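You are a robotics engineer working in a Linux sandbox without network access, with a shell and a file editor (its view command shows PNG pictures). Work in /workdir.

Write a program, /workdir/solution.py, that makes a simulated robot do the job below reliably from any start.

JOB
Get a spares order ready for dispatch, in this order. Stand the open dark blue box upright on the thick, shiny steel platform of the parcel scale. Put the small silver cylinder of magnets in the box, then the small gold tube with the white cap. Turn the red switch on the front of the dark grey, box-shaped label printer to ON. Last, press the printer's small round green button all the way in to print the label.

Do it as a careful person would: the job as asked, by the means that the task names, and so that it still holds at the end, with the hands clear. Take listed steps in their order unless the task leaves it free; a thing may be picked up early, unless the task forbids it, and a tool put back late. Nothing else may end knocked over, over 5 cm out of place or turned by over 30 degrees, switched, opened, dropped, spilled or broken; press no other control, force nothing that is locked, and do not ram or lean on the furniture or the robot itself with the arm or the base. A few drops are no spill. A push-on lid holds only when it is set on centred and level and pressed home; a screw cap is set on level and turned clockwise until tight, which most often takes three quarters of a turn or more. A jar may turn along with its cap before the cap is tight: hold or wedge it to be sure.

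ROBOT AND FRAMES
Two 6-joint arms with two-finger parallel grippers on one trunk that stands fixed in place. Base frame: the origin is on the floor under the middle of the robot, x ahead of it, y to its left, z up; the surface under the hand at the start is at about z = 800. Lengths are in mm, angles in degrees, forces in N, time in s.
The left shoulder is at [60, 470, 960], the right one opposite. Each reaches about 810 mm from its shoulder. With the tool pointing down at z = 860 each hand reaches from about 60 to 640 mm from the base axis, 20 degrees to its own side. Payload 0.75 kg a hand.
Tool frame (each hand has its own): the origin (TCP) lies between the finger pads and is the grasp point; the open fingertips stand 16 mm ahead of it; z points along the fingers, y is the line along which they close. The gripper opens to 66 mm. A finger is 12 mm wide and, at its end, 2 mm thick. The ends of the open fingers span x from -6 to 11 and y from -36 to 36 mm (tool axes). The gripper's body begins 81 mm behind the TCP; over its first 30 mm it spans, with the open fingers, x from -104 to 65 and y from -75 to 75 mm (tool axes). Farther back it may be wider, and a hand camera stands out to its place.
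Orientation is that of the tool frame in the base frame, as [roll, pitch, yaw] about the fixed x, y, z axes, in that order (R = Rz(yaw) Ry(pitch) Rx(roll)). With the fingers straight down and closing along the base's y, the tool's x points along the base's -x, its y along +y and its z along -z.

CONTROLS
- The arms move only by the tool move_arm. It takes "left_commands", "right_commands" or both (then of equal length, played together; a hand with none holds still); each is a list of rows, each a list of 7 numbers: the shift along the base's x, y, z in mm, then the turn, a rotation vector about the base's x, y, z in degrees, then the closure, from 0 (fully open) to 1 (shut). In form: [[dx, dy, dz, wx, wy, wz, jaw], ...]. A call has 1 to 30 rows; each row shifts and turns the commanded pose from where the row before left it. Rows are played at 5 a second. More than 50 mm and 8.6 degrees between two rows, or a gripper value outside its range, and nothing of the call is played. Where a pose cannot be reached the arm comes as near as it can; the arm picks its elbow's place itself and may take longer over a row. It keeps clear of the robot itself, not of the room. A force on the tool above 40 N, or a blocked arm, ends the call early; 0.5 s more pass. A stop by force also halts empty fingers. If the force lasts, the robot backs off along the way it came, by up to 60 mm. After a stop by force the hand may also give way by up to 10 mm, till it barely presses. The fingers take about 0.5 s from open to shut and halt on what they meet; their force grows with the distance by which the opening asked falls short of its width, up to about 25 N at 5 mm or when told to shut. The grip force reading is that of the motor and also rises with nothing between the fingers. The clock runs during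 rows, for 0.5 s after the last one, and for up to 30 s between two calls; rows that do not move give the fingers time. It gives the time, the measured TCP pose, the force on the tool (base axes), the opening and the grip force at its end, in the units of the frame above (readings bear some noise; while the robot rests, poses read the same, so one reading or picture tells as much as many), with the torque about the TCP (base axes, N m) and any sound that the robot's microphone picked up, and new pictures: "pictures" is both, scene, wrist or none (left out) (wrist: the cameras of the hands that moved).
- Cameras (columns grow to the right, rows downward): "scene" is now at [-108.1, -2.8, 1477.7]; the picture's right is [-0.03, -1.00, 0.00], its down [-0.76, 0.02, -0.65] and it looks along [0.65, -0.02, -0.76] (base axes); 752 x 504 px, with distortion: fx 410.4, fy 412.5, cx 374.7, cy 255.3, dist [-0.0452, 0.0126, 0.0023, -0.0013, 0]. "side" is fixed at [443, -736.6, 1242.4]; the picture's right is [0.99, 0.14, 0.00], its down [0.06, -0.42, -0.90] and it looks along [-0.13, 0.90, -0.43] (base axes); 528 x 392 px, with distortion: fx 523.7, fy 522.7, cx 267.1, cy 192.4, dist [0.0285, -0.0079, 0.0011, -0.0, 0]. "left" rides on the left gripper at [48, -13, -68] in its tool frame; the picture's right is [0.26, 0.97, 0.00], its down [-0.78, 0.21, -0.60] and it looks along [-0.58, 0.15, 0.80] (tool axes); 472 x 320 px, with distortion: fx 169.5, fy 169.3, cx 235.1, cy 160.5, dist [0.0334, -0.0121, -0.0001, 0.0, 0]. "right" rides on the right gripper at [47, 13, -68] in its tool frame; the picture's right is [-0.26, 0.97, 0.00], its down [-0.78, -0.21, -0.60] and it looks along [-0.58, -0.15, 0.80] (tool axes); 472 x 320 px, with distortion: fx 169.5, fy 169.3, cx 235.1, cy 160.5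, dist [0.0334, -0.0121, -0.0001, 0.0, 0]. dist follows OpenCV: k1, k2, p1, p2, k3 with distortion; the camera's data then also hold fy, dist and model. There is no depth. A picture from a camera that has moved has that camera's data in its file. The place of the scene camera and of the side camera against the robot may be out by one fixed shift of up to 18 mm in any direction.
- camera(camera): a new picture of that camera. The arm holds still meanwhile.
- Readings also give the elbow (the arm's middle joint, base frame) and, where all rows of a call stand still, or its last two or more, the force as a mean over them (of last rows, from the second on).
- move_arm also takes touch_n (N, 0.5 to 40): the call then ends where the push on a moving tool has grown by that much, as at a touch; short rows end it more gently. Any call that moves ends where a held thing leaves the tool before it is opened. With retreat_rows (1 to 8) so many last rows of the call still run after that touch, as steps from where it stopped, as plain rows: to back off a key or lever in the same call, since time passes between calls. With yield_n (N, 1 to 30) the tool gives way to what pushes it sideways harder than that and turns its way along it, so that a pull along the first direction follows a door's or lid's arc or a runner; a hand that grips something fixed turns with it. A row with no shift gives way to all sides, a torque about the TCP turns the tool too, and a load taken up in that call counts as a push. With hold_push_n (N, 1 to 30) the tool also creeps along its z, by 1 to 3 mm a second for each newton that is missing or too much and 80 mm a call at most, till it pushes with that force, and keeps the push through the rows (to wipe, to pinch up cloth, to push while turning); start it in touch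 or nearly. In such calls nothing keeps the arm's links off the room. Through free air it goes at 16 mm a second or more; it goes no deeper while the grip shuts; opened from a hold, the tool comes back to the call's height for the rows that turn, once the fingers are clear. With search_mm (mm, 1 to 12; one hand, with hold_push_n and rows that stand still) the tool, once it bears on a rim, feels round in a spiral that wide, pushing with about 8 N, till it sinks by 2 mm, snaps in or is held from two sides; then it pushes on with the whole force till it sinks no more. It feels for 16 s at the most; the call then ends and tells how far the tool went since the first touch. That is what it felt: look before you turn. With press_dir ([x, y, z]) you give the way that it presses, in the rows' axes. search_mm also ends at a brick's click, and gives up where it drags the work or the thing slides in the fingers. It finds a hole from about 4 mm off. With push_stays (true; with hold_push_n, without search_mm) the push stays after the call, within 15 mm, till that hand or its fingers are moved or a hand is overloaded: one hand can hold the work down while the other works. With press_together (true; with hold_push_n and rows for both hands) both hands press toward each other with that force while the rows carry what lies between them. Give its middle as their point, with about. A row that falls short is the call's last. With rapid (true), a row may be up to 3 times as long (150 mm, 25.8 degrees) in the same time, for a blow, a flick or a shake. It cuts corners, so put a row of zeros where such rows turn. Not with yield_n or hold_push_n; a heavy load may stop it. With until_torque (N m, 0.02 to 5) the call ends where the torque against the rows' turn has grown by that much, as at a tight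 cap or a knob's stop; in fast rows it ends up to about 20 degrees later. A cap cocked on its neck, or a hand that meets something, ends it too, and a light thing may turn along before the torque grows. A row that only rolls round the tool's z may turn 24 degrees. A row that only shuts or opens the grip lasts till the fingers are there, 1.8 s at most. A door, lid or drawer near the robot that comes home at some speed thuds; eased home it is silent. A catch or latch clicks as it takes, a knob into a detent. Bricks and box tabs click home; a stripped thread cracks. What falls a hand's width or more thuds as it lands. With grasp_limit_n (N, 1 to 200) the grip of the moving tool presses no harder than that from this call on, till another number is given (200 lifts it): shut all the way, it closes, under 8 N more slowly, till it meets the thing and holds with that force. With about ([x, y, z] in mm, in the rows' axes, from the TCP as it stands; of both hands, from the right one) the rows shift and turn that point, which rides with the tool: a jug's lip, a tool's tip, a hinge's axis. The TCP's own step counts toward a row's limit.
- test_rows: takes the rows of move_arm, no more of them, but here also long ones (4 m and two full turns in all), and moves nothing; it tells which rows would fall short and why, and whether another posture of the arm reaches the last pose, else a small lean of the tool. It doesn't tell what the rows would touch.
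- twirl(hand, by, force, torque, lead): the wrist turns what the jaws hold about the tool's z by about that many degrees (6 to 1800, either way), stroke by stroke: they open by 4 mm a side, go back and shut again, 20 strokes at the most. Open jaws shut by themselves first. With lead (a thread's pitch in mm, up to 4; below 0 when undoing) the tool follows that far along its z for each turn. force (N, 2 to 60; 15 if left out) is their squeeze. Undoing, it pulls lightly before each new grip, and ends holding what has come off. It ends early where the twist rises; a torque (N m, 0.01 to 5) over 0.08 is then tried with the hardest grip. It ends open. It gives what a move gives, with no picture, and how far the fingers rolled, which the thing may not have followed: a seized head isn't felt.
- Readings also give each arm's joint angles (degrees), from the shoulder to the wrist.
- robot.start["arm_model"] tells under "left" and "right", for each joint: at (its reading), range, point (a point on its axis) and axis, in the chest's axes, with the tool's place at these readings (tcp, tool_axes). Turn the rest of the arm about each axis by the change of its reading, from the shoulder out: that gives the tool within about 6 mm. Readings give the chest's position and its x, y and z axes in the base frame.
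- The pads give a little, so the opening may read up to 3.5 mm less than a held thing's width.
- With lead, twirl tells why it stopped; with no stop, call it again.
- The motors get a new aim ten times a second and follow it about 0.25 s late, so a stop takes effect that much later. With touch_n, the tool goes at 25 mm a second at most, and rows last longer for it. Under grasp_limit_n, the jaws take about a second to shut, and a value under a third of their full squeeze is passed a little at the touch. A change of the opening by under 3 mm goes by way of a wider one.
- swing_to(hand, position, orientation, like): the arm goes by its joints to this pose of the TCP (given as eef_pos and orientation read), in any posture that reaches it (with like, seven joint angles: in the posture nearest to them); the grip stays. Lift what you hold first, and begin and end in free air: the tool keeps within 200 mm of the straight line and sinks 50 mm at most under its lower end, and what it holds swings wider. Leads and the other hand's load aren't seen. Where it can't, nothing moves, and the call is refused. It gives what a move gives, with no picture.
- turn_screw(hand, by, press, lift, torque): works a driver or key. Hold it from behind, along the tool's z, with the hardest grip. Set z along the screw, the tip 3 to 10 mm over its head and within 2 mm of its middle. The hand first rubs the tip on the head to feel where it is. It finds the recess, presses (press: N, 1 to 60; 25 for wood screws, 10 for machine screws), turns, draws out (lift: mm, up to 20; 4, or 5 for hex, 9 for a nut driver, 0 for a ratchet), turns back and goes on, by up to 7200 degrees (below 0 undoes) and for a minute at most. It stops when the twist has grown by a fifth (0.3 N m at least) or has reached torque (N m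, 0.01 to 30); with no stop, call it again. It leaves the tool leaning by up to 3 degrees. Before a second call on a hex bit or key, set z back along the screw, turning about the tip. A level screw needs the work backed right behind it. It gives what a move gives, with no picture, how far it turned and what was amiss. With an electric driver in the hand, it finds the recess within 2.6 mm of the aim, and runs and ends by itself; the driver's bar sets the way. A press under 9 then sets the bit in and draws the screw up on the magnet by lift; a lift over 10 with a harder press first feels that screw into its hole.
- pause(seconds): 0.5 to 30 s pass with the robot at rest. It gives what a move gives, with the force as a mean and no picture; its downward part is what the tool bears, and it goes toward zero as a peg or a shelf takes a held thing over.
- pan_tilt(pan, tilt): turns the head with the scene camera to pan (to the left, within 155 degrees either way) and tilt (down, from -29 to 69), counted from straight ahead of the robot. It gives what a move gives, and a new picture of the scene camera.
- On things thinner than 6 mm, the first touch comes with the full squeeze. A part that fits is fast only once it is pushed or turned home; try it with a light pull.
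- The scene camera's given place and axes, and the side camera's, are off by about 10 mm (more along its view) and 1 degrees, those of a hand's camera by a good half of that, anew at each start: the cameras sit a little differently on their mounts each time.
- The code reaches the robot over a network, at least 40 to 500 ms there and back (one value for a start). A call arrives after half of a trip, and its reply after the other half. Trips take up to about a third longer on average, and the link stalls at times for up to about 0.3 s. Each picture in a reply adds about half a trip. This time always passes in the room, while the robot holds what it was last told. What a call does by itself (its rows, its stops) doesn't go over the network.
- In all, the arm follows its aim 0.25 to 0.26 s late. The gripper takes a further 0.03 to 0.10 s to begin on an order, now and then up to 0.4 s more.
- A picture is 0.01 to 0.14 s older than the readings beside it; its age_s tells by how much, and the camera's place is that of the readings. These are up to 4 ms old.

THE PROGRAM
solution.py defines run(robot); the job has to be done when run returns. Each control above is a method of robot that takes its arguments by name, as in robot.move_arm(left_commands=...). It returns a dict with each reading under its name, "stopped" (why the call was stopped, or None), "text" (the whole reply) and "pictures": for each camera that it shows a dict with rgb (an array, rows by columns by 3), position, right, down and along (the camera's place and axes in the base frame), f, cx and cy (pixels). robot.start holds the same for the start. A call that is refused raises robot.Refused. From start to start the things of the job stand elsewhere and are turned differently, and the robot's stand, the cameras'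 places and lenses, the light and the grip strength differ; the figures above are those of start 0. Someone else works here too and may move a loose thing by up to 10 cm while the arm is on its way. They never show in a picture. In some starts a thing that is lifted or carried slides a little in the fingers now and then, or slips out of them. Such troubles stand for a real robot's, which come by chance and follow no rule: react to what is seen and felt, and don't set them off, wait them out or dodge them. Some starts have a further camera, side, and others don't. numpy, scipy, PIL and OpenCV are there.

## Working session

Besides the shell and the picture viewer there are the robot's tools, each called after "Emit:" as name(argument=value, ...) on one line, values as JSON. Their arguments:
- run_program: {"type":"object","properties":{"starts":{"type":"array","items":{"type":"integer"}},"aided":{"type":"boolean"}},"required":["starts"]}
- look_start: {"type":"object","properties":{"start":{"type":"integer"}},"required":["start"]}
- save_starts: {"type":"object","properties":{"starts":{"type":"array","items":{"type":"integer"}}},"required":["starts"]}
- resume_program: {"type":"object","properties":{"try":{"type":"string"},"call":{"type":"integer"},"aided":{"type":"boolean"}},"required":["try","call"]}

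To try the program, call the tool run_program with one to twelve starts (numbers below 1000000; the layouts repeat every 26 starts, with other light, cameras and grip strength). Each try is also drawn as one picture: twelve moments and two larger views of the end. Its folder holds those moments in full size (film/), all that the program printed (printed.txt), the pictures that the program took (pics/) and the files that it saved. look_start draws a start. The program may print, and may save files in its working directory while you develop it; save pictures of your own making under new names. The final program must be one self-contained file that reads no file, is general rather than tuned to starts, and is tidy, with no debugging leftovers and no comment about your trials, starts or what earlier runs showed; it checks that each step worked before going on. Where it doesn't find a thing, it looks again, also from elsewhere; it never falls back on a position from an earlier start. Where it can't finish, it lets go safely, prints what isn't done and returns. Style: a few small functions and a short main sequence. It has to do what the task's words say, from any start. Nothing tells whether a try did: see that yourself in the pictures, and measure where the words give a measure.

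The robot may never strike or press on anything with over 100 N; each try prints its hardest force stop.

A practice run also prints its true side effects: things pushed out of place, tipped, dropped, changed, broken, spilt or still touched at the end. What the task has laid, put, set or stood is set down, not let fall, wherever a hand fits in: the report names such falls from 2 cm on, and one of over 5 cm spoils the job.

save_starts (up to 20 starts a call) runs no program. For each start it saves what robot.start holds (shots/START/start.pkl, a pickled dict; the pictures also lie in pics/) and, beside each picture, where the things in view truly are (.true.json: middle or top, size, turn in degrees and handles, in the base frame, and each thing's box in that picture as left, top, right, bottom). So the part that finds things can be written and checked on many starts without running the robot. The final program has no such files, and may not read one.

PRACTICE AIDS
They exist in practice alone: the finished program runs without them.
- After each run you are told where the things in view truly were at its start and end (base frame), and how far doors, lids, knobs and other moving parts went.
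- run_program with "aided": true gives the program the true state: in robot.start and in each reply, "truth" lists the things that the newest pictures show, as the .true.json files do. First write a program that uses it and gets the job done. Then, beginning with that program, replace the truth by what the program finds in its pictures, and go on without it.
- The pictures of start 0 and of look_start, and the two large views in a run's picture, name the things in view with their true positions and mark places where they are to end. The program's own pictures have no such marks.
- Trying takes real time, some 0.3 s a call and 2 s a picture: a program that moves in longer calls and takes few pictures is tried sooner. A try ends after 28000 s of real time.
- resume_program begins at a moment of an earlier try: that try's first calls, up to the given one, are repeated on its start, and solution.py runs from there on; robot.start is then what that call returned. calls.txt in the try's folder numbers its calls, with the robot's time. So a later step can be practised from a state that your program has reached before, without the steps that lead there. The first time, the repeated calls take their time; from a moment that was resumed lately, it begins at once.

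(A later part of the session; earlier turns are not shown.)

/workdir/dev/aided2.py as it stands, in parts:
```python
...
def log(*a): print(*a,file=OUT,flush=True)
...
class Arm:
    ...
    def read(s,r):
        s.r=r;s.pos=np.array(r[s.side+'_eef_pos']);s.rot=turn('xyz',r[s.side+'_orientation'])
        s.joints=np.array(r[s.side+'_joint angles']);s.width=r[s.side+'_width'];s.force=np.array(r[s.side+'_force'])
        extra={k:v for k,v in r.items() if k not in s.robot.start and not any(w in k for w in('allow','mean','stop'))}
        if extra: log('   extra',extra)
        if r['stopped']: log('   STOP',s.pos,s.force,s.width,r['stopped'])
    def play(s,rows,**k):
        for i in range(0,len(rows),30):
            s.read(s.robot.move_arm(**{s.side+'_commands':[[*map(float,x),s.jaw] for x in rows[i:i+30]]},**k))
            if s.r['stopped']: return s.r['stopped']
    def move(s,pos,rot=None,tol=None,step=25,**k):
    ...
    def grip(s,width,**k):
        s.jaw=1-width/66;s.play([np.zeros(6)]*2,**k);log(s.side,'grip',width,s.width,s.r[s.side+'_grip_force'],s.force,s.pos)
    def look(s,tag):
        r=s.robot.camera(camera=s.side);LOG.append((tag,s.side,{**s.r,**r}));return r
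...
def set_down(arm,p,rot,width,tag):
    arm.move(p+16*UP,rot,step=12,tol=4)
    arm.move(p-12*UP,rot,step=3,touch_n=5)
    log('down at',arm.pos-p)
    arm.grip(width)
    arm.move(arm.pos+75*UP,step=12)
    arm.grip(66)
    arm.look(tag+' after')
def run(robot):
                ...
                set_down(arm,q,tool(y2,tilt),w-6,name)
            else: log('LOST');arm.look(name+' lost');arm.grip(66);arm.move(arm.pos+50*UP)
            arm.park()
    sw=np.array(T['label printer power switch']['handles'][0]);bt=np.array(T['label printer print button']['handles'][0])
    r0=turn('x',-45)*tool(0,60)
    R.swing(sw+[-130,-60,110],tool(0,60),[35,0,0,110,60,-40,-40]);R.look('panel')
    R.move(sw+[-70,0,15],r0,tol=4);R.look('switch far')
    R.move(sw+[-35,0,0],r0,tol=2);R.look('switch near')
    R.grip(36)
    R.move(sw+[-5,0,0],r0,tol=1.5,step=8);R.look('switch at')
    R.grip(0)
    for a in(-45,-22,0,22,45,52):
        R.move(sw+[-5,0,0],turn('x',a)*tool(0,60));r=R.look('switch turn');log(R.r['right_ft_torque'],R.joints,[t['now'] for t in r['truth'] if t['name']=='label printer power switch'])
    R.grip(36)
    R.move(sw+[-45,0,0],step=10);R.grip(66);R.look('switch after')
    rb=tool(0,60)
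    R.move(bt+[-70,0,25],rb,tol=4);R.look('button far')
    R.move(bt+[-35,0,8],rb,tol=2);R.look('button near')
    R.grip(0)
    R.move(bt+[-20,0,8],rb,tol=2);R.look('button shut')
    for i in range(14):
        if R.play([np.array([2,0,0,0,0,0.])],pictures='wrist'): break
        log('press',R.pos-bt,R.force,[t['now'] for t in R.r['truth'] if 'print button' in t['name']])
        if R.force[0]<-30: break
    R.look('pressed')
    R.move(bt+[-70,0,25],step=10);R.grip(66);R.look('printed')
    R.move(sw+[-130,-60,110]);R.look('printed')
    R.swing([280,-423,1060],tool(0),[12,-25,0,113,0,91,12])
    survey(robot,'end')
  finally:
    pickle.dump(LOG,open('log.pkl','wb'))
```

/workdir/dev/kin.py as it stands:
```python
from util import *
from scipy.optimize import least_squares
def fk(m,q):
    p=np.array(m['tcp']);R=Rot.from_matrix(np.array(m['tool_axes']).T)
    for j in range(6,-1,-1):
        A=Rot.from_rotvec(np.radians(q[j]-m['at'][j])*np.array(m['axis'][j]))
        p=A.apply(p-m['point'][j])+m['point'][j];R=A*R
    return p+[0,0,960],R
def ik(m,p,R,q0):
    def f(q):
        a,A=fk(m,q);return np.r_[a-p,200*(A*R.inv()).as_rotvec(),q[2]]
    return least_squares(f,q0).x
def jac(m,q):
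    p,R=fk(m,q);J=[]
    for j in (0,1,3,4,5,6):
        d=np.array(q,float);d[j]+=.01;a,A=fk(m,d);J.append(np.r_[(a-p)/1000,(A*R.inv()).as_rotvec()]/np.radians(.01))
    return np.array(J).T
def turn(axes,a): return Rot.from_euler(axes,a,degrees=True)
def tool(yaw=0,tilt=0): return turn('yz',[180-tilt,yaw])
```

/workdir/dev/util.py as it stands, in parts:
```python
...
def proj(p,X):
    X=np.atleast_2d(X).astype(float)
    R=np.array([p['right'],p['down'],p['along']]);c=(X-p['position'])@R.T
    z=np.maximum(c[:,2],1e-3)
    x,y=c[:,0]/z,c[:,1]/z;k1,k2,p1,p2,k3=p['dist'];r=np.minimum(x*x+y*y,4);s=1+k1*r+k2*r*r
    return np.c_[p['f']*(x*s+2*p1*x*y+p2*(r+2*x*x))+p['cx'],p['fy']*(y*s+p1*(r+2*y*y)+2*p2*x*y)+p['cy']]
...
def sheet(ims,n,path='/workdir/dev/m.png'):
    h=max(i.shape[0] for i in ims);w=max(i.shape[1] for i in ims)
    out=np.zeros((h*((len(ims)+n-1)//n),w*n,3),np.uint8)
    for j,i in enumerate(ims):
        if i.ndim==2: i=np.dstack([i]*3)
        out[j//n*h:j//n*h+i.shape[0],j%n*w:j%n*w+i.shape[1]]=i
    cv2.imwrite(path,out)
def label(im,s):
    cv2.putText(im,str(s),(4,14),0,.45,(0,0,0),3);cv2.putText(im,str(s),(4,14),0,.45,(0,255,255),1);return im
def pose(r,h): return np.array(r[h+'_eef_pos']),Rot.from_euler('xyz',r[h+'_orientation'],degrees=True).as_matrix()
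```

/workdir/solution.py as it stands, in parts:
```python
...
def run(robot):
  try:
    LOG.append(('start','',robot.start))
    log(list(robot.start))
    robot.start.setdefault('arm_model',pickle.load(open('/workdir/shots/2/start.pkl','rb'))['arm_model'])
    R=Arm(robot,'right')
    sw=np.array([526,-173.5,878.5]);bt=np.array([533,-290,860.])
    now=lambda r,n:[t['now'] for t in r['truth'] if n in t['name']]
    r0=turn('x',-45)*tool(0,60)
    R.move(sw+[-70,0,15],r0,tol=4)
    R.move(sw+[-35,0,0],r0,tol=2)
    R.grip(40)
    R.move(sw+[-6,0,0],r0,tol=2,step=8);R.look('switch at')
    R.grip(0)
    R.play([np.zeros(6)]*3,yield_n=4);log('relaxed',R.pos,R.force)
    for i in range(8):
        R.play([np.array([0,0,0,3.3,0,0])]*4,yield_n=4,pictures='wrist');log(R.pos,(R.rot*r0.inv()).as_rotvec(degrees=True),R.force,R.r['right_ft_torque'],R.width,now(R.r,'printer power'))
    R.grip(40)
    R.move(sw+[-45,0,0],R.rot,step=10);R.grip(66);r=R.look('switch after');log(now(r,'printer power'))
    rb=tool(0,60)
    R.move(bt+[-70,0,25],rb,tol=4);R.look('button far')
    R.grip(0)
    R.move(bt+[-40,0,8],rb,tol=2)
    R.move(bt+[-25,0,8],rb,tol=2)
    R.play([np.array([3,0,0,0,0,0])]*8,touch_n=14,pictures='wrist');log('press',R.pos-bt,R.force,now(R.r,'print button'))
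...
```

View /workdir/dev/m.png

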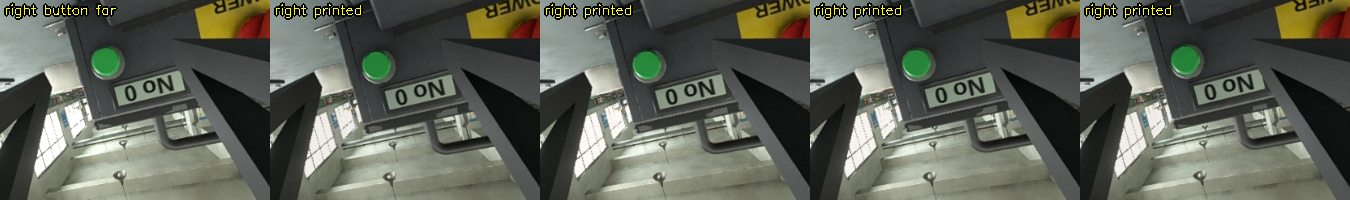

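```bash
cd /workdir; python3 - <<'E'
s=open('dev/aided2.py').read()
a=s.index("    R.grip(36)\n    R.move(sw+[-5,0,0]");b=s.index("    R.move(sw+[-45,0,0],step=10)")
s=s[:a]+'''    now=lambda r,n:[t['now'] for t in r['truth'] if n in t['name']]
    R.grip(44)
    R.move(sw+[-11,0,0],r0,tol=2,step=8);R.look('switch at')
    R.grip(0)
    R.play([np.array([0,0,0,4,0,0])]*18,yield_n=4);log('TURN',R.pos-sw,(R.rot*r0.inv()).as_rotvec(degrees=True),R.force,R.r['right_ft_torque'],R.width)
    for i in range(5):
        st=R.play([np.array([0,0,0,2,0,0])]*3,yield_n=4,until_torque=1.,pictures='wrist');log('TURN',R.pos-sw,(R.rot*r0.inv()).as_rotvec(degrees=True),R.force,R.r['right_ft_torque'],R.width,now(R.r,'printer power'))
        if st: break
    R.grip(44);R.goal=R.rot
'''+s[b:]
a=s.index("    R.move(bt+[-20,0,8]");b=s.index("    R.move(sw+[-130,-60,110]);R.look")
s=s[:a]+'''    R.move(bt+[-26,0,8],rb,tol=2)
    R.play([np.array([3,0,0,0,0,0])]*9,touch_n=14,pictures='wrist');log('PRESS',R.pos-bt,R.force,now(R.r,'print button'))
    R.move(bt+[-70,0,25],step=10);R.grip(66)
'''+s[b:]
s=s.replace("step=3,touch_n=5)","step=3,touch_n=max(5,13-arm.force[2]))")
s=s.replace("R.move(sw+[-130,-60,110]);R.look('printed')","R.move(sw+[-130,-60,110])")
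open('solution.py','w').write(s);open('dev/aided3.py','w').write(s)
E
```

```text
(no output)
```

Emit:
run_program(starts=[1,4,5,11,12,19,20,22], aided=true)

```text
start 1: the program ran to its end; ended at 153 s after 126 calls; force stops 0; side effects: none; picture: runs/008_start1/film.png
truly, at the start (base frame, mm): box base middle [530.0, 31.0, 822.0], turned 27.0 degrees; parcel scale platform top [550.0, 300.0, 859.0], turned -90.0 degrees; magnet stack middle [372.0, 13.0, 820.0], turned 20.0 degrees; eyelet refill tube middle [348.0, 127.0, 825.0], turned 120.0 degrees; label printer power switch middle [587.0, -118.0, 875.0], turned to 0.0 degrees (shut 0.0, open 90.0); label printer print button middle [590.0, -240.0, 860.0], slid to -0.0 (shut 0.0, open 5.0); parcel scale pan middle [550.0, 300.0, 854.0], slid to 1.2 (shut -2.0, open 10.0); parcel scale middle [578.0, 300.0, 1000.0], turned -90.0 degrees; label printer lid middle [705.0, -170.0, 918.0], turned to -0.0 degrees (shut 0.0, open 100.0); parcel scale tare button middle [705.0, 200.0, 1159.0], slid to -0.0 (shut 0.0, open 5.0)
truly, at the end (base frame, mm): box base middle [511.0, 304.0, 883.0], turned 95.0 degrees; parcel scale platform top [550.0, 300.0, 859.0], turned -90.0 degrees; magnet stack middle [511.0, 271.0, 883.0], turned -25.0 degrees; eyelet refill tube middle [510.0, 329.0, 888.0], turned 24.0 degrees; label printer power switch middle [587.0, -118.0, 875.0], turned to 89.8 degrees (shut 0.0, open 90.0); label printer print button middle [590.0, -240.0, 860.0], slid to -0.0 (shut 0.0, open 5.0); parcel scale pan middle [550.0, 300.0, 854.0], slid to 1.4 (shut -2.0, open 10.0); parcel scale middle [577.0, 300.0, 1000.0], turned -90.0 degrees; dispatch bench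 labels drawer middle [441.0, 450.0, 681.0], slid to 0.0 (shut 0.0, open 328.0); parcel scale power switch middle [702.0, 390.0, 1149.0], turned to 0.0 degrees (shut 0.0, open 90.0); sample carton middle [430.0, 770.0, 875.0], turned -88.0 degrees
truly, parts that move: label printer power switch turns from 0 (shut) to 90 (open) degrees: 0 at the start, 0 to 89.9 on the way, 89.8 at the end; label printer print button slides from 0 (shut) to 5 (open) mm: -0 at the start, -0 to -0 on the way, -0 at the end; parcel scale pan slides from -2 (shut) to 10 (open) mm: 1.2 at the start, 1.2 to 2.3 on the way, 1.4 at the end; label printer lid turns from 0 (shut) to 100 (open) degrees: -0 at the start, -0 to -0 on the way, -0 at the end; parcel scale tare button slides from 0 (shut) to 5 (open) mm: -0 at the start, -0 to -0 on the way, -0 at the end; dispatch bench labels drawer slides from 0 (shut) to 328 (open) mm: 0 at the start, 0 to 0 on the way, 0 at the end; parcel scale power switch turns from 0 (shut) to 90 (open) degrees: 0 at the start, 0 to 0 on the way, 0 at the end; code scanner power switch turns from 0 (shut) to 90 (open) degrees: 0 at the start, 0 to 0 on the way, 0 at the end

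start 4: the program ran to its end; ended at 226 s after 145 calls; force stops 0; side effects: none; picture: runs/008_start4/film.png
truly, at the start (base frame, mm): box base middle [278.0, -144.0, 822.0], turned 94.0 degrees; parcel scale platform top [500.0, 200.0, 859.0], turned -90.0 degrees; magnet stack middle [371.0, -175.0, 820.0], turned -114.0 degrees; eyelet refill tube middle [236.0, 135.0, 825.0], turned -8.0 degrees; label printer power switch middle [537.0, -218.0, 875.0], turned to 0.0 degrees (shut 0.0, open 90.0); label printer print button middle [540.0, -340.0, 860.0], slid to -0.0 (shut 0.0, open 5.0); parcel scale pan middle [500.0, 200.0, 854.0], slid to 1.2 (shut -2.0, open 10.0); parcel scale middle [528.0, 200.0, 1000.0], turned -90.0 degrees; parcel scale tare button middle [655.0, 100.0, 1159.0], slid to -0.0 (shut 0.0, open 5.0); label printer lid middle [655.0, -270.0, 918.0], turned to -0.0 degrees (shut 0.0, open 100.0); parcel scale power switch middle [652.0, 290.0, 1149.0], turned to 0.0 degrees (shut 0.0, open 90.0)
truly, at the end (base frame, mm): box base middle [459.0, 192.0, 883.0], turned 85.0 degrees; parcel scale platform top [500.0, 200.0, 859.0], turned -90.0 degrees; magnet stack middle [462.0, 164.0, 883.0], turned -141.0 degrees; eyelet refill tube middle [461.0, 223.0, 888.0], turned -39.0 degrees; label printer power switch middle [537.0, -218.0, 875.0], turned to 90.0 degrees (shut 0.0, open 90.0); label printer print button middle [540.0, -340.0, 860.0], slid to -0.0 (shut 0.0, open 5.0); sample carton middle [380.0, 670.0, 875.0], turned -88.0 degrees; parcel scale pan middle [500.0, 200.0, 854.0], slid to 1.4 (shut -2.0, open 10.0); parcel scale middle [528.0, 200.0, 1000.0], turned -90.0 degrees; parcel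 scale power switch middle [652.0, 290.0, 1149.0], turned to 0.0 degrees (shut 0.0, open 90.0); dispatch bench labels drawer middle [391.0, 350.0, 681.0], slid to 0.0 (shut 0.0, open 328.0); label printer lid middle [655.0, -270.0, 918.0], turned to -0.0 degrees (shut 0.0, open 100.0)
truly, parts that move: label printer power switch turns from 0 (shut) to 90 (open) degrees: 0 at the start, 0 to 90 on the way, 90 at the end; label printer print button slides from 0 (shut) to 5 (open) mm: -0 at the start, -0 to 5 on the way, -0 at the end; parcel scale pan slides from -2 (shut) to 10 (open) mm: 1.2 at the start, 1.2 to 2.1 on the way, 1.4 at the end; parcel scale tare button slides from 0 (shut) to 5 (open) mm: -0 at the start, -0 to -0 on the way, -0 at the end; label printer lid turns from 0 (shut) to 100 (open) degrees: -0 at the start, -0 to -0 on the way, -0 at the end; parcel scale power switch turns from 0 (shut) to 90 (open) degrees: 0 at the start, 0 to 0 on the way, 0 at the end; dispatch bench labels drawer slides from 0 (shut) to 328 (open) mm: 0 at the start, 0 to 0 on the way, 0 at the end; code scanner power switch turns from 0 (shut) to 90 (open) degrees: 0 at the start, 0 to 0 on the way, 0 at the end

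start 5: the program ran to its end; ended at 206 s after 156 calls; force stops 0; side effects: none; picture: runs/008_start5/film.png
truly, at the start (base frame, mm): box base middle [484.0, -105.0, 822.0], turned -37.0 degrees; parcel scale platform top [550.0, 200.0, 859.0], turned -90.0 degrees; magnet stack middle [307.0, -342.0, 820.0], turned -40.0 degrees; eyelet refill tube middle [348.0, 22.0, 825.0], turned 3.0 degrees; label printer power switch middle [587.0, -218.0, 875.0], turned to 0.0 degrees (shut 0.0, open 90.0); label printer print button middle [590.0, -340.0, 860.0], slid to -0.0 (shut 0.0, open 5.0); sample carton middle [430.0, 670.0, 875.0], turned -88.0 degrees; sample carton middle [750.0, 670.0, 875.0], turned -92.0 degrees; label printer lid middle [705.0, -270.0, 918.0], turned to -0.0 degrees (shut 0.0, open 100.0); dispatch bench labels drawer middle [441.0, 350.0, 681.0], slid to 0.0 (shut 0.0, open 328.0)
truly, at the end (base frame, mm): box base middle [493.0, 191.0, 883.0], turned 92.0 degrees; parcel scale platform top [550.0, 200.0, 859.0], turned -90.0 degrees; magnet stack middle [493.0, 165.0, 883.0], turned -59.0 degrees; eyelet refill tube middle [497.0, 202.0, 888.0], turned -88.0 degrees; label printer power switch middle [587.0, -218.0, 875.0], turned to -0.0 degrees (shut 0.0, open 90.0); label printer print button middle [590.0, -340.0, 860.0], slid to -0.0 (shut 0.0, open 5.0); sample carton middle [430.0, 670.0, 875.0], turned -88.0 degrees; parcel scale pan middle [550.0, 200.0, 854.0], slid to 1.4 (shut -2.0, open 10.0); parcel scale middle [578.0, 200.0, 1000.0], turned -90.0 degrees; dispatch bench labels drawer middle [441.0, 350.0, 681.0], slid to 0.0 (shut 0.0, open 328.0); parcel scale power switch middle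 [702.0, 290.0, 1149.0], turned to 0.0 degrees (shut 0.0, open 90.0)
truly, parts that move: label printer power switch turns from 0 (shut) to 90 (open) degrees: 0 at the start, 0 to 0 on the way, -0 at the end; label printer print button slides from 0 (shut) to 5 (open) mm: -0 at the start, -0 to -0 on the way, -0 at the end; label printer lid turns from 0 (shut) to 100 (open) degrees: -0 at the start, -0 to -0 on the way, -0 at the end; dispatch bench labels drawer slides from 0 (shut) to 328 (open) mm: 0 at the start, 0 to 0 on the way, 0 at the end; parcel scale pan slides from -2 (shut) to 10 (open) mm: 1.2 at the start, 1.2 to 2.6 on the way, 1.4 at the end; parcel scale power switch turns from 0 (shut) to 90 (open) degrees: 0 at the start, 0 to 0 on the way, 0 at the end; parcel scale tare button slides from 0 (shut) to 5 (open) mm: -0 at the start, -0 to -0 on the way, -0 at the end; code scanner power switch turns from 0 (shut) to 90 (open) degrees: 0 at the start, 0 to 0 on the way, 0 at the end

start 11: the program ran to its end; ended at 196 s after 148 calls; force stops 0; side effects: none; picture: runs/008_start11/film.png
truly, at the start (base frame, mm): box base middle [394.0, -117.0, 822.0], turned 90.0 degrees; parcel scale platform top [500.0, 200.0, 859.0], turned -90.0 degrees; magnet stack middle [308.0, -117.0, 820.0], turned 64.0 degrees; eyelet refill tube middle [254.0, 40.0, 825.0], turned 60.0 degrees; label printer power switch middle [537.0, -218.0, 875.0], turned to 0.0 degrees (shut 0.0, open 90.0); label printer print button middle [540.0, -340.0, 860.0], slid to -0.0 (shut 0.0, open 5.0); label printer lid middle [655.0, -270.0, 918.0], turned to -0.0 degrees (shut 0.0, open 100.0); parcel scale pan middle [500.0, 200.0, 854.0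], slid to 1.2 (shut -2.0, open 10.0); parcel scale middle [528.0, 200.0, 1000.0], turned -90.0 degrees; parcel scale tare button middle [655.0, 100.0, 1159.0], slid to -0.0 (shut 0.0, open 5.0); code scanner power switch middle [706.0, -680.0, 1050.0], turned to 0.0 degrees (shut 0.0, open 90.0)
truly, at the end (base frame, mm): box base middle [461.0, 210.0, 883.0], turned 95.0 degrees; parcel scale platform top [500.0, 200.0, 859.0], turned -90.0 degrees; magnet stack middle [463.0, 177.0, 883.0], turned 34.0 degrees; eyelet refill tube middle [460.0, 226.0, 888.0], turned 34.0 degrees; label printer power switch middle [537.0, -218.0, 875.0], turned to 90.0 degrees (shut 0.0, open 90.0); label printer print button middle [540.0, -340.0, 860.0], slid to -0.0 (shut 0.0, open 5.0); sample carton middle [380.0, 670.0, 875.0], turned -88.0 degrees; parcel scale pan middle [500.0, 200.0, 854.0], slid to 1.4 (shut -2.0, open 10.0); parcel scale middle [528.0, 200.0, 1000.0], turned -90.0 degrees; parcel scale power switch middle [652.0, 290.0, 1149.0], turned to 0.0 degrees (shut 0.0, open 90.0); dispatch bench labels drawer middle [391.0, 350.0, 681.0], slid to 0.0 (shut 0.0, open 328.0); label printer lid middle [655.0, -270.0, 918.0], turned to -0.0 degrees (shut 0.0, open 100.0)
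truly, parts that move: label printer power switch turns from 0 (shut) to 90 (open) degrees: 0 at the start, 0 to 90 on the way, 90 at the end; label printer print button slides from 0 (shut) to 5 (open) mm: -0 at the start, -0 to 5 on the way, -0 at the end; label printer lid turns from 0 (shut) to 100 (open) degrees: -0 at the start, -0 to -0 on the way, -0 at the end; parcel scale pan slides from -2 (shut) to 10 (open) mm: 1.2 at the start, 1.2 to 1.8 on the way, 1.4 at the end; parcel scale tare button slides from 0 (shut) to 5 (open) mm: -0 at the start, -0 to -0 on the way, -0 at the end; code scanner power switch turns from 0 (shut) to 90 (open) degrees: 0 at the start, 0 to 0 on the way, 0 at the end; parcel scale power switch turns from 0 (shut) to 90 (open) degrees: 0 at the start, 0 to 0 on the way, 0 at the end; dispatch bench labels drawer slides from 0 (shut) to 328 (open) mm: 0 at the start, 0 to 0 on the way, 0 at the end

start 12: the program ran to its end; ended at 258 s after 156 calls; force stops 0; side effects: none; picture: runs/008_start12/film.png
truly, at the start (base frame, mm): box base middle [473.0, -59.0, 822.0], turned -12.0 degrees; parcel scale platform top [600.0, 250.0, 859.0], turned -90.0 degrees; magnet stack middle [456.0, -248.0, 820.0], turned -49.0 degrees; eyelet refill tube middle [348.0, 106.0, 825.0], turned 61.0 degrees; label printer power switch middle [637.0, -168.0, 875.0], turned to 0.0 degrees (shut 0.0, open 90.0); label printer print button middle [640.0, -290.0, 860.0], slid to -0.0 (shut 0.0, open 5.0); parcel scale pan middle [600.0, 250.0, 854.0], slid to 1.2 (shut -2.0, open 10.0); parcel scale middle [628.0, 250.0, 1000.0], turned -90.0 degrees; parcel scale tare button middle [755.0, 150.0, 1159.0], slid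 to -0.0 (shut 0.0, open 5.0)
truly, at the end (base frame, mm): box base middle [562.0, 248.0, 883.0], turned -90.0 degrees; parcel scale platform top [600.0, 250.0, 859.0], turned -90.0 degrees; magnet stack middle [560.0, 221.0, 883.0], turned -76.0 degrees; eyelet refill tube middle [561.0, 275.0, 888.0], turned 15.0 degrees; label printer power switch middle [637.0, -168.0, 875.0], turned to 90.0 degrees (shut 0.0, open 90.0); label printer print button middle [640.0, -290.0, 860.0], slid to -0.0 (shut 0.0, open 5.0); sample carton middle [480.0, 720.0, 875.0], turned -88.0 degrees; parcel scale pan middle [600.0, 250.0, 854.0], slid to 1.4 (shut -2.0, open 10.0); dispatch bench labels drawer middle [491.0, 400.0, 681.0], slid to 0.0 (shut 0.0, open 328.0); parcel scale middle [628.0, 250.0, 1000.0], turned -90.0 degrees
truly, parts that move: label printer power switch turns from 0 (shut) to 90 (open) degrees: 0 at the start, 0 to 90 on the way, 90 at the end; label printer print button slides from 0 (shut) to 5 (open) mm: -0 at the start, -0 to 1.9 on the way, -0 at the end; parcel scale pan slides from -2 (shut) to 10 (open) mm: 1.2 at the start, 1.2 to 1.8 on the way, 1.4 at the end; parcel scale tare button slides from 0 (shut) to 5 (open) mm: -0 at the start, -0 to -0 on the way, -0 at the end; dispatch bench labels drawer slides from 0 (shut) to 328 (open) mm: 0 at the start, 0 to 0 on the way, 0 at the end; label printer lid turns from 0 (shut) to 100 (open) degrees: -0 at the start, -0 to -0 on the way, -0 at the end; parcel scale power switch turns from 0 (shut) to 90 (open) degrees: 0 at the start, 0 to 0 on the way, 0 at the end; code scanner power switch turns from 0 (shut) to 90 (open) degrees: 0 at the start, 0 to 0 on the way, 0 at the end

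start 19: the program ran to its end; ended at 207 s after 170 calls; force stops 1, the hardest at 40 N; side effects: none; picture: runs/008_start19/film.png
truly, at the start (base frame, mm): box base middle [381.0, -73.0, 822.0], turned -155.0 degrees; parcel scale platform top [550.0, 300.0, 859.0], turned -90.0 degrees; magnet stack middle [493.0, -95.0, 820.0], turned -119.0 degrees; eyelet refill tube middle [334.0, 149.0, 825.0], turned 79.0 degrees; label printer power switch middle [587.0, -118.0, 875.0], turned to 0.0 degrees (shut 0.0, open 90.0); label printer print button middle [590.0, -240.0, 860.0], slid to -0.0 (shut 0.0, open 5.0); parcel scale pan middle [550.0, 300.0, 854.0], slid to 1.2 (shut -2.0, open 10.0); parcel scale middle [578.0, 300.0, 1000.0], turned -90.0 degrees; parcel scale tare button middle [705.0, 200.0, 1159.0], slid to -0.0 (shut 0.0, open 5.0); label printer lid middle [705.0, -170.0, 918.0], turned to -0.0 degrees (shut 0.0, open 100.0)
truly, at the end (base frame, mm): box base middle [508.0, 303.0, 883.0], turned -84.0 degrees; parcel scale platform top [550.0, 300.0, 859.0], turned -90.0 degrees; magnet stack middle [508.0, 265.0, 872.0], turned -175.0 degrees; eyelet refill tube middle [511.0, 327.0, 888.0], turned -20.0 degrees; label printer power switch middle [587.0, -118.0, 875.0], turned to 90.0 degrees (shut 0.0, open 90.0); label printer print button middle [590.0, -240.0, 860.0], slid to -0.0 (shut 0.0, open 5.0); parcel scale pan middle [550.0, 300.0, 854.0], slid to 1.4 (shut -2.0, open 10.0); parcel scale middle [577.0, 300.0, 1000.0], turned -90.0 degrees; parcel scale power switch middle [702.0, 390.0, 1149.0], turned to 0.0 degrees (shut 0.0, open 90.0); dispatch bench labels drawer middle [441.0, 450.0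, 681.0], slid to 0.0 (shut 0.0, open 328.0); sample carton middle [430.0, 770.0, 875.0], turned -88.0 degrees
truly, parts that move: label printer power switch turns from 0 (shut) to 90 (open) degrees: 0 at the start, 0 to 90 on the way, 90 at the end; label printer print button slides from 0 (shut) to 5 (open) mm: -0 at the start, -0 to 5 on the way, -0 at the end; parcel scale pan slides from -2 (shut) to 10 (open) mm: 1.2 at the start, 1.2 to 1.9 on the way, 1.4 at the end; parcel scale tare button slides from 0 (shut) to 5 (open) mm: -0 at the start, -0 to -0 on the way, -0 at the end; label printer lid turns from 0 (shut) to 100 (open) degrees: -0 at the start, -0 to -0 on the way, -0 at the end; dispatch bench labels drawer slides from 0 (shut) to 328 (open) mm: 0 at the start, 0 to 0 on the way, 0 at the end; parcel scale power switch turns from 0 (shut) to 90 (open) degrees: 0 at the start, 0 to 0 on the way, 0 at the end; code scanner power switch turns from 0 (shut) to 90 (open) degrees: 0 at the start, 0 to 0 on the way, 0 at the end

start 20: the program ran to its end; ended at 178 s after 148 calls; force stops 0; side effects: none; picture: runs/008_start20/film.png
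truly, at the start (base frame, mm): box base middle [357.0, -138.0, 822.0], turned -91.0 degrees; parcel scale platform top [500.0, 250.0, 859.0], turned -90.0 degrees; magnet stack middle [280.0, -174.0, 820.0], turned 25.0 degrees; eyelet refill tube middle [279.0, 184.0, 825.0], turned -177.0 degrees; label printer power switch middle [537.0, -168.0, 875.0], turned to 0.0 degrees (shut 0.0, open 90.0); label printer print button middle [540.0, -290.0, 860.0], slid to -0.0 (shut 0.0, open 5.0); parcel scale pan middle [500.0, 250.0, 854.0], slid to 1.2 (shut -2.0, open 10.0); parcel scale middle [528.0, 250.0, 1000.0], turned -90.0 degrees; label printer lid middle [655.0, -220.0, 918.0], turned to -0.0 degrees (shut 0.0, open 100.0); parcel scale tare button middle [655.0, 150.0, 1159.0], slid to -0.0 (shut 0.0, open 5.0)
truly, at the end (base frame, mm): box base middle [464.0, 246.0, 883.0], turned -91.0 degrees; parcel scale platform top [500.0, 250.0, 859.0], turned -90.0 degrees; magnet stack middle [467.0, 214.0, 883.0], turned -8.0 degrees; eyelet refill tube middle [463.0, 277.0, 888.0], turned 125.0 degrees; label printer power switch middle [537.0, -168.0, 875.0], turned to 90.0 degrees (shut 0.0, open 90.0); label printer print button middle [540.0, -290.0, 860.0], slid to -0.0 (shut 0.0, open 5.0); parcel scale pan middle [500.0, 250.0, 854.0], slid to 1.4 (shut -2.0, open 10.0); parcel scale middle [528.0, 250.0, 1000.0], turned -90.0 degrees; sample carton middle [380.0, 720.0, 875.0], turned -88.0 degrees; parcel scale power switch middle [652.0, 340.0, 1149.0], turned to 0.0 degrees (shut 0.0, open 90.0); dispatch bench labels drawer middle [391.0, 400.0, 681.0], slid to 0.0 (shut 0.0, open 328.0); label printer lid middle [655.0, -220.0, 918.0], turned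 to -0.0 degrees (shut 0.0, open 100.0)
truly, parts that move: label printer power switch turns from 0 (shut) to 90 (open) degrees: 0 at the start, 0 to 90 on the way, 90 at the end; label printer print button slides from 0 (shut) to 5 (open) mm: -0 at the start, -0 to -0 on the way, -0 at the end; parcel scale pan slides from -2 (shut) to 10 (open) mm: 1.2 at the start, 1.2 to 2.5 on the way, 1.4 at the end; label printer lid turns from 0 (shut) to 100 (open) degrees: -0 at the start, -0 to -0 on the way, -0 at the end; parcel scale tare button slides from 0 (shut) to 5 (open) mm: -0 at the start, -0 to -0 on the way, -0 at the end; parcel scale power switch turns from 0 (shut) to 90 (open) degrees: 0 at the start, 0 to 0 on the way, 0 at the end; dispatch bench labels drawer slides from 0 (shut) to 328 (open) mm: 0 at the start, 0 to 0 on the way, 0 at the end; code scanner power switch turns from 0 (shut) to 90 (open) degrees: 0 at the start, 0 to 0 on the way, 0 at the end

start 22: the program ran to its end; ended at 198 s after 169 calls; force stops 0; side effects: none; picture: runs/008_start22/film.png
truly, at the start (base frame, mm): box base middle [451.0, -71.0, 822.0], turned 155.0 degrees; parcel scale platform top [550.0, 200.0, 859.0], turned -90.0 degrees; magnet stack middle [489.0, -173.0, 820.0], turned -118.0 degrees; eyelet refill tube middle [320.0, 51.0, 825.0], turned -8.0 degrees; label printer power switch middle [587.0, -218.0, 875.0], turned to 0.0 degrees (shut 0.0, open 90.0); label printer print button middle [590.0, -340.0, 860.0], slid to -0.0 (shut 0.0, open 5.0); parcel scale pan middle [550.0, 200.0, 854.0], slid to 1.2 (shut -2.0, open 10.0); parcel scale middle [578.0, 200.0, 1000.0], turned -90.0 degrees; label printer lid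 middle [705.0, -270.0, 918.0], turned to -0.0 degrees (shut 0.0, open 100.0); parcel scale tare button middle [705.0, 100.0, 1159.0], slid to -0.0 (shut 0.0, open 5.0); parcel scale power switch middle [702.0, 290.0, 1149.0], turned to 0.0 degrees (shut 0.0, open 90.0)
truly, at the end (base frame, mm): box base middle [510.0, 200.0, 883.0], turned 89.0 degrees; parcel scale platform top [550.0, 211.0, 859.0], turned -93.0 degrees; magnet stack middle [508.0, 167.0, 883.0], turned -148.0 degrees; eyelet refill tube middle [508.0, 222.0, 888.0], turned -53.0 degrees; label printer power switch middle [587.0, -218.0, 875.0], turned to 0.9 degrees (shut 0.0, open 90.0); label printer print button middle [590.0, -340.0, 860.0], slid to -0.0 (shut 0.0, open 5.0); sample carton middle [430.0, 670.0, 875.0], turned -88.0 degrees; parcel scale pan middle [550.0, 211.0, 854.0], slid to 1.4 (shut -2.0, open 10.0); parcel scale middle [577.0, 209.0, 1000.0], turned -93.0 degrees; dispatch bench labels drawer middle [441.0, 350.0, 681.0], slid to 0.0 (shut 0.0, open 328.0); parcel scale power switch middle [705.0, 294.0, 1149.0], turned to 0.0 degrees (shut 0.0, open 90.0)
truly, parts that move: label printer power switch turns from 0 (shut) to 90 (open) degrees: 0 at the start, 0 to 0.9 on the way, 0.9 at the end; label printer print button slides from 0 (shut) to 5 (open) mm: -0 at the start, -0 to -0 on the way, -0 at the end; parcel scale pan slides from -2 (shut) to 10 (open) mm: 1.2 at the start, 1.2 to 3.1 on the way, 1.4 at the end; label printer lid turns from 0 (shut) to 100 (open) degrees: -0 at the start, -0 to -0 on the way, -0 at the end; parcel scale tare button slides from 0 (shut) to 5 (open) mm: -0 at the start, -0 to -0 on the way, -0 at the end; parcel scale power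 switch turns from 0 (shut) to 90 (open) degrees: 0 at the start, 0 to 0 on the way, 0 at the end; dispatch bench labels drawer slides from 0 (shut) to 328 (open) mm: 0 at the start, 0 to 0 on the way, 0 at the end; code scanner power switch turns from 0 (shut) to 90 (open) degrees: 0 at the start, 0 to 0 on the way, 0 at the end
```

```bash
cd /workdir; for d in runs/008_*; do echo "== $d"; grep -h "GRASP\|MOVED\|LOST\|down at\|PRESS\|extra\|grip 0\|passed its\|held\|left the" $d/out.txt | sed 's/np.float64//g; s/array//; s/\(\.[0-9]\)[0-9]*/\1/g; s/  */ /g; s/\(grip 0 [0-9.]* [0-9.]*\).*/\1/' | cut -c1-210 | tr '\n' ';'; echo; done; grep -h TURN runs/008_start{4,12}/out.txt | sed 's/  */ /g'
```

```text
== runs/008_start1
GRASP box left ((52.3), ([468.5, -0.3, 830. ]), (297.0), 16, (33.5));left grip 0 2.4 21.7;down at [ 3.1 -0.8 1.8];GRASP magnets left ((9.5), ([372., 13., 827.]), -45, 0, (45.0));left grip 0 16.3 21.4;down at [ 1.4 -1. -2. ];GRASP tube left ((9.0), ([348., 127., 837.]), 0, 8, (19.9));left grip 0 14.4 21.0;down at [-0.9 -2. -0.9];right grip 0 8.2 20.2; extra {'heard': 'click'};right grip 0 0.0 16.4;PRESS [ 0.7 -0.8 7.6] [-20. -8.8 5.9] [-0.0];
== runs/008_start11
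GRASP box left ((64.7), ([394., -48., 830.]), (0.0), 24, (28.7));left grip 0 1.8 33.7;down at [ 0.7 -0.8 -1.2];GRASP magnets right ((9.4), ([ 308., -117., 827.]), 15, 0, (49.0));right grip 0 16.6 32.6;down at [-0.6 0. -1.8];GRASP magnets left ((10.4), ([299., -39., 827.]), -60, 0, (22.0));left grip 0 13.9 33.0;down at [ 2.2 -1.9 -1.6];GRASP tube left ((10.5), ([254., 40., 837.]), -60, 0, (32.0));left grip 0 8.8 33.0;down at [-1.1 0. -1.8];right grip 0 9.9 32.6; extra {'heard': 'click'}; extra {'right hand out of reach, approached as far as the arm can': "row 1 (row 1: the arm can't take that pose from this posture; short by 0.0 mm and 3.0 degrees)"};right grip 0 0.0 25.7; extra {'heard': 'click'};PRESS [-9.2 2.3 7.3] [-3.9 0.9 2.4] [5.0];
== runs/008_start12
GRASP box left ((52.6), ([483.2, -11.1, 830. ]), (-12.0), 24, (28.7));left grip 0 2.0 29.8;down at [ 0.5 -0.2 -0.5];GRASP magnets right ((6.9), ([ 456., -248., 827.]), 0, 0, (60.0));right grip 0 16.7 30.0;down at [4.1 3.4 5.3];GRASP magnets left ((10.4), ([400., -30., 827.]), -60, 8, (42.6));left grip 0 16.7 30.4;down at [-2.1 -0.1 2.2];GRASP tube left ((9.1), ([348., 106., 837.]), -45, 0, (32.6));left grip 0 14.3 29.9;down at [-0.6 -0.6 1.4];right grip 0 11.2 30.1; extra {'heard': 'click'};right grip 0 0.0 23.2; extra {'heard': 'click'};PRESS [-0.4 3.2 7.3] [-16.8 -3.8 5.9] [1.9];
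== runs/008_start19
GRASP box left ((51.0), ([ 318.5, -102.2, 830. ]), (-65.0), 16, (81.6));left grip 0 2.2 29.3;down at [ 0.5 -1.6 2.6];GRASP magnets right ((87.9), ([493., -95., 827.]), 135, 0, (4.7));right grip 0 15.2 28.8;down at [ 1.5 2. -2.3];GRASP magnets left ((10.0), ([349., -42., 827.]), -60, 8, (88.1));left grip 0 16.6 28.8; STOP [347.9 -39. 885.6] [ 5. -8.7 3.3] 0.0 stopped in row 1 (left hand): the held thing left the tool; the commanded pose is now the measured one;LOST;GRASP magnets left ((9.9), ([338., -8., 816.]), -45, 0, (56.6));left grip 0 16.6 29.3;down at [ 1.4 -1. -7. ];GRASP tube left ((8.9), ([334., 149., 837.]), -15, 8, (24.0));left grip 0 14.4 29.3;down at [ 4.2 -0.8 -2.5]; STOP [ 564.4 -115.9 874.2] [ 3.4 6.6 -1. ] 45.4 stopped in row 1 (right hand): the force on the tool passed its limit at 40 N (the readings are from after the stop); the commanded pose is now the measured one;right grip 0 10.0 29.1; extra {'heard': 'click'};right grip 0 0.0 23.0; extra {'heard': 'click'};PRESS [-15.8 -0.6 7.7] [-3.9 -1.7 1.1] [5.0];
== runs/008_start20
GRASP box left ((65.0), ([358.2, -69. , 830. ]), (-1.0), 24, (42.8));left grip 0 2.2 20.3;down at [ 4.1 -1.9 3. ];GRASP magnets right ((9.3), ([ 280., -174., 827.]), 0, 0, (82.0));right grip 0 16.8 19.3;down at [-1.4 -0.5 -0.4];GRASP magnets left ((10.4), ([297., -33., 827.]), -60, 0, (49.0));left grip 0 16.8 20.0;down at [ 2.2 -3.1 -4.2];GRASP tube left ((9.2), ([279., 184., 837.]), -30, 8, (21.1));left grip 0 14.6 19.7;down at [-0.7 -0.1 1.4];right grip 0 11.5 19.7; extra {'heard': 'click'};right grip 0 0.0 15.0;PRESS [-0.5 0.6 7.1] [-12.8 -6.4 4.8] [-0.0];
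== runs/008_start22
GRASP box left ((104.8), ([471.7, -26.6, 830. ]), (335.0), 24, (6.6));left grip 0 1.8 32.9;down at [ 0.2 -1.6 6.6];GRASP magnets right ((49.6), ([ 489., -173., 827.]), 75, 8, (11.4));right grip 0 16.5 33.2;down at [ 1.1 -0.1 -0.8];GRASP magnets left ((10.0), ([351., -40., 827.]), -60, 8, (23.3));left grip 0 13.5 33.5;down at [-0.3 0.7 -3. ];GRASP tube left ((9.8), ([320., 51., 837.]), -45, 0, (21.5));left grip 0 12.0 33.0;down at [-1. 0.4 -1.2];right grip 0 0.0 23.6;right grip 0 0.0 23.8;PRESS [-0.1 1.7 8.2] [-11.9 -3.8 4. ] [-0.0];
== runs/008_start4
GRASP box left ((50.1), ([ 229.1, -147.4, 830. ]), (274.0), 24, (81.0));left grip 0 1.8 32.6;down at [ 1.7 -3. -2. ];GRASP magnets right ((8.3), ([ 371., -175., 827.]), 0, 0, (45.0));right grip 0 16.7 30.8;down at [-0.7 1.6 -1.8];GRASP magnets left ((10.4), ([301., -40., 827.]), -60, 0, (22.0));left grip 0 16.5 33.1;down at [ 1.1 -2.1 -2.1];GRASP tube left ((10.2), ([236., 135., 837.]), -60, 0, (44.2));left grip 0 14.4 32.3;down at [ 0.3 0.1 -0.8];right grip 0 10.1 33.3; extra {'heard': 'click'}; extra {'right hand out of reach, approached as far as the arm can': "row 1 (row 1: the arm can't take that pose from this posture; short by 0.0 mm and 3.0 degrees)"};right grip 0 0.0 23.0; extra {'heard': 'click'};PRESS [-9.6 1.5 8.8] [-4.9 0.8 3.5] [5.0];
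== runs/008_start5
GRASP box right ((35.5), ([428.9, -63.5, 830. ]), (53.0), 0, (39.6));MOVED near;GRASP box left ((59.5), ([331.5, -45.4, 830. ]), (232.0), 8, (20.4));left grip 0 2.0 21.8;down at [ 0.3 1.6 -4.3];GRASP magnets right ((6.7), ([ 307., -342., 827.]), 0, 0, (104.0));right grip 0 16.8 22.5;down at [-0.1 1.5 2.9];GRASP magnets left ((12.9), ([352., -41., 827.]), -75, 8, (20.2));left grip 0 16.0 21.6;down at [ 1. -1.1 -2.2];GRASP tube left ((9.7), ([348., 22., 837.]), 0, 8, (19.9));left grip 0 12.8 22.1;down at [ 3.5 -1.6 -4.4];right grip 0 10.4 22.5; STOP [ 584.7 -239. 907.5] [3.4 0.1 0.8] 0.0 stopped in row 18 (right hand): the held thing left the tool; the commanded pose is now the measured one;right grip 0 0.0 17.3;PRESS [ 1.7 -0.3 8.2] [-12.8 -4.2 3.9] [-0.0];
TURN [-8.3 -7.5 4.5] [71.6 -1.2 -1.7] [-12.7 -8.7 9.6] [-0.05, -0.47, -0.06] 10.4
TURN [-8.3 -8.1 4.9] [77.7 -0.9 -1.4] [-7.6 -9.1 10.1] [-0.11, 0.32, 0.42] 10.2 [81.1]
TURN [-8.2 -8.5 4.8] [83.3 -1. -1.7] [-5.6 -7. 8.2] [-0.15, 0.14, 0.22] 10.4 [86.9]
TURN [-7.9 -9. 4.4] [88.3 -0.7 -0.9] [-2.4 -7.4 9.5] [-0.54, 0.33, 0.41] 10.4 [90.0]
TURN [-7.6 -9.4 3.5] [94.1 -0.9 -0.9] [-1.3 -5. 9.1] [-0.98, 0.73, -0.11] 11.5 [90.0]
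TURN [-7.8 -9.7 2.9] [98.9 -1.1 -0.6] [-1.6 -5.7 9.3] [-1.41, 0.66, -0.28] 13.0 [90.0]
TURN [ -5.4 -15.7 4.5] [72.6 -2. -3.8] [-14.7 -8.5 9.4] [-0.19, -0.03, -0.9] 10.2
TURN [ -4.5 -17.7 3.7] [78.8 -2.1 -4.4] [-16. -11.1 9.1] [-0.11, -0.06, -0.84] 10.2 [71.9]
TURN [ -4.1 -20.3 2.8] [84.9 -2.2 -4.9] [-10. -12.8 8.8] [-0.08, 0.8, -0.29] 9.9 [78.2]
TURN [ -3.5 -22.4 2.6] [90.8 -1.8 -5.7] [-10.1 -13. 9.9] [-0.14, 0.97, -0.31] 9.9 [84.5]
TURN [ -2.4 -24.4 1.8] [96.4 -2.2 -5.9] [-10.4 -13.3 7.9] [-0.33, 0.8, -0.47] 9.9 [90.0]
TURN [ -1.5 -25.7 1.3] [100.2 -2.3 -4.5] [ -1.6 -10.9 6. ] [-0.9, 0.72, -0.26] 10.9 [90.0]
```

```bash
cd /workdir/dev; python3 - <<'E'
from kin import *
np.set_printoptions(precision=0)
m=pickle.load(open('../shots/0/start.pkl','rb'))['arm_model']['right']
for sw in([524,-218],[524,-118],[624,-168]):
  for t in(0,12,25):
    o=[]
    for q0 in([40,30,0,100,-100,45,100],):
      q=q0
      for a in(-45,-20,0,20,35,45):
        q=ik(m,np.array([*sw,875.]),turn('x',a)*tool(0,90-t),q)
        if abs(a)==45:o.append(q[[0,1,3,4,5,6]])
    print(sw,t,*o)
E
cat > fing0.py <<'E'
# measure the finger edge lines in all start pictures
from util import *
from scipy.ndimage import map_coordinates as mc
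from scipy.optimize import minimize
def mount(s,h):
    q,Q=pose(s,h);p=dict(s['pictures'][h]);p['position']=Q.T@(p['position']-q)
    for k in('right','down','along'): p[k]=Q.T@p[k]
    return p
def edges(m,w):
    # per finger: tip edge, inner -x edge, +x edge
    out=[]
    for s in(1,-1):
        A=np.array([m[0],s*(w/2+m[6]),16]);B=np.array([m[1],s*(w/2+m[6]),16])
        out+=[(A,B,s),(A+[-m[2]*40,s*m[5]*40,-40],A,s),(B,B+[m[3]*30,s*m[4]*30,-30],s)]
    return out
def maps(p,sig):
    g=np.log(cv2.GaussianBlur(p['rgb'].mean(2),(0,0),.7)+40)
    g=cv2.GaussianBlur(np.minimum(p['rgb'].mean(2),150)/100,(0,0),sig);return np.gradient(g)
def score(p,G,d,m,w):
    tot=0;t=np.linspace(.12,.88,10)[:,None]
    for a,b,s in edges(m,w):
        u=proj(p,a+t*(b-a)-d);T=np.gradient(u,axis=0);T/=np.linalg.norm(T,axis=1)[:,None]
        gy,gx=[mc(g,u.T[::-1],order=1) for g in G]
        tot+=np.tanh(3*s*(gx*T[:,1]-gy*T[:,0])).mean()
    return tot/6
if __name__=='__main__':
  m=np.array([-5,6,.42,.35,.35,0,0.])
  D=[]
  for i in range(40):
    s=pickle.load(open(f'../shots/{i}/start.pkl','rb'))
    for h in('left','right'):
        p=mount(s,h);D.append([p,maps(p,3),maps(p,1),None,s[h+'_width']])
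  rng=np.random.default_rng(0)
  print(np.mean([score(e[0],e[1],np.zeros(3),m,66) for e in D]))
  for e in D:
    c=rng.normal(size=(250,3))*5;d=c[np.argmax([score(e[0],e[1],x,m,e[4]) for x in c])]
    e[3]=minimize(lambda x:-score(e[0],e[1],x,m,e[4]),d,method='Nelder-Mead',options=dict(xatol=.05,fatol=1e-3)).x
  for it in range(4):
    k=1 if it<1 else 2
    m=minimize(lambda m:-np.mean([score(e[0],e[k],e[3],m,e[4]) for e in D]),m,method='L-BFGS-B',options=dict(maxiter=12,eps=1e-3)).x
    for e in D: e[3]=minimize(lambda x:-score(e[0],e[2],x,m,e[4]),e[3],method='Nelder-Mead',options=dict(xatol=.05,fatol=1e-3)).x
    ds=np.array([e[3] for e in D]);print(np.round(m,3).tolist(),np.mean([score(e[0],e[2],e[3],m,e[4]) for e in D]),ds[::2].mean(0),ds[1::2].mean(0),ds.std(0))
  ims=[]
  for e in sorted(D,key=lambda e:score(e[0],e[2],e[3],m,e[4]))[::9]:
    im=cv2.resize(e[0]['rgb'][...,::-1],None,fx=2,fy=2)
    for a,b,s in edges(m,e[4]): cv2.polylines(im,[np.round(proj(e[0],np.array([a,b])-e[3])*2+.5).astype(np.int32)],False,(0,0,255))
    ims.append(label(im[140:420,230:730].copy(),e[3]))
  sheet(ims,3)
E
time python3 fing0.py
```

```text
[524, -218] 0 [  44.   41.  115. -134.   73.  118.] [  44.   41.  115. -134.   73.  208.]
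[524, -218] 12 [  46.   38.  110. -117.   65.  106.] [  40.   34.  120. -144.   60.  211.]
[524, -218] 25 [ 48.  37. 103. -97.  61.  90.] [  34.   28.  122. -158.   45.  217.]
[524, -118] 0 [  53.   48.   96. -121.   69.  105.] [  53.   48.   96. -121.   69.  195.]
[524, -118] 12 [  55.   47.   90. -104.   66.   92.] [  50.   41.  103. -128.   56.  197.]
[524, -118] 25 [ 56.  48.  80. -85.  67.  76.] [  46.   35.  107. -137.   41.  202.]
[624, -168] 0 [  40.   52.   86. -132.   59.  105.] [  40.   52.   86. -132.   59.  195.]
[624, -168] 12 [  42.   51.   80. -112.   55.   90.] [  36.   46.   92. -140.   46.  200.]
[624, -168] 25 [ 43.  52.  70. -89.  57.  70.] [  32.   41.   94. -153.   30.  208.]
0.0670062282790683
[-4.756, 6.564, 0.32, 0.315, 0.265, 0.105, -0.299] 0.35785446579926206 [-2.  -1.1 -0.8] [ 1.2  3.4 -5.5] [5.  5.7 9.3]
[-4.732, 6.601, 0.291, 0.285, 0.295, 0.087, -0.262] 0.36848754029048547 [-2.1 -1.  -0.9] [ 1.   3.3 -5.5] [5.  5.7 9.3]
[-4.637, 6.745, 0.302, 0.238, 0.384, 0.084, -0.13] 0.3764070848806541 [-2.2 -1.  -1.1] [ 0.9  3.3 -5.7] [5.  5.7 9.3]
[-4.636, 6.745, 0.301, 0.233, 0.383, 0.084, -0.13] 0.37805097009386435 [-2.2 -1.  -1.2] [ 0.9  3.4 -5.7] [5.  5.7 9.3]
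real	0m44.093s
user	0m46.982s
sys	0m0.400s
```

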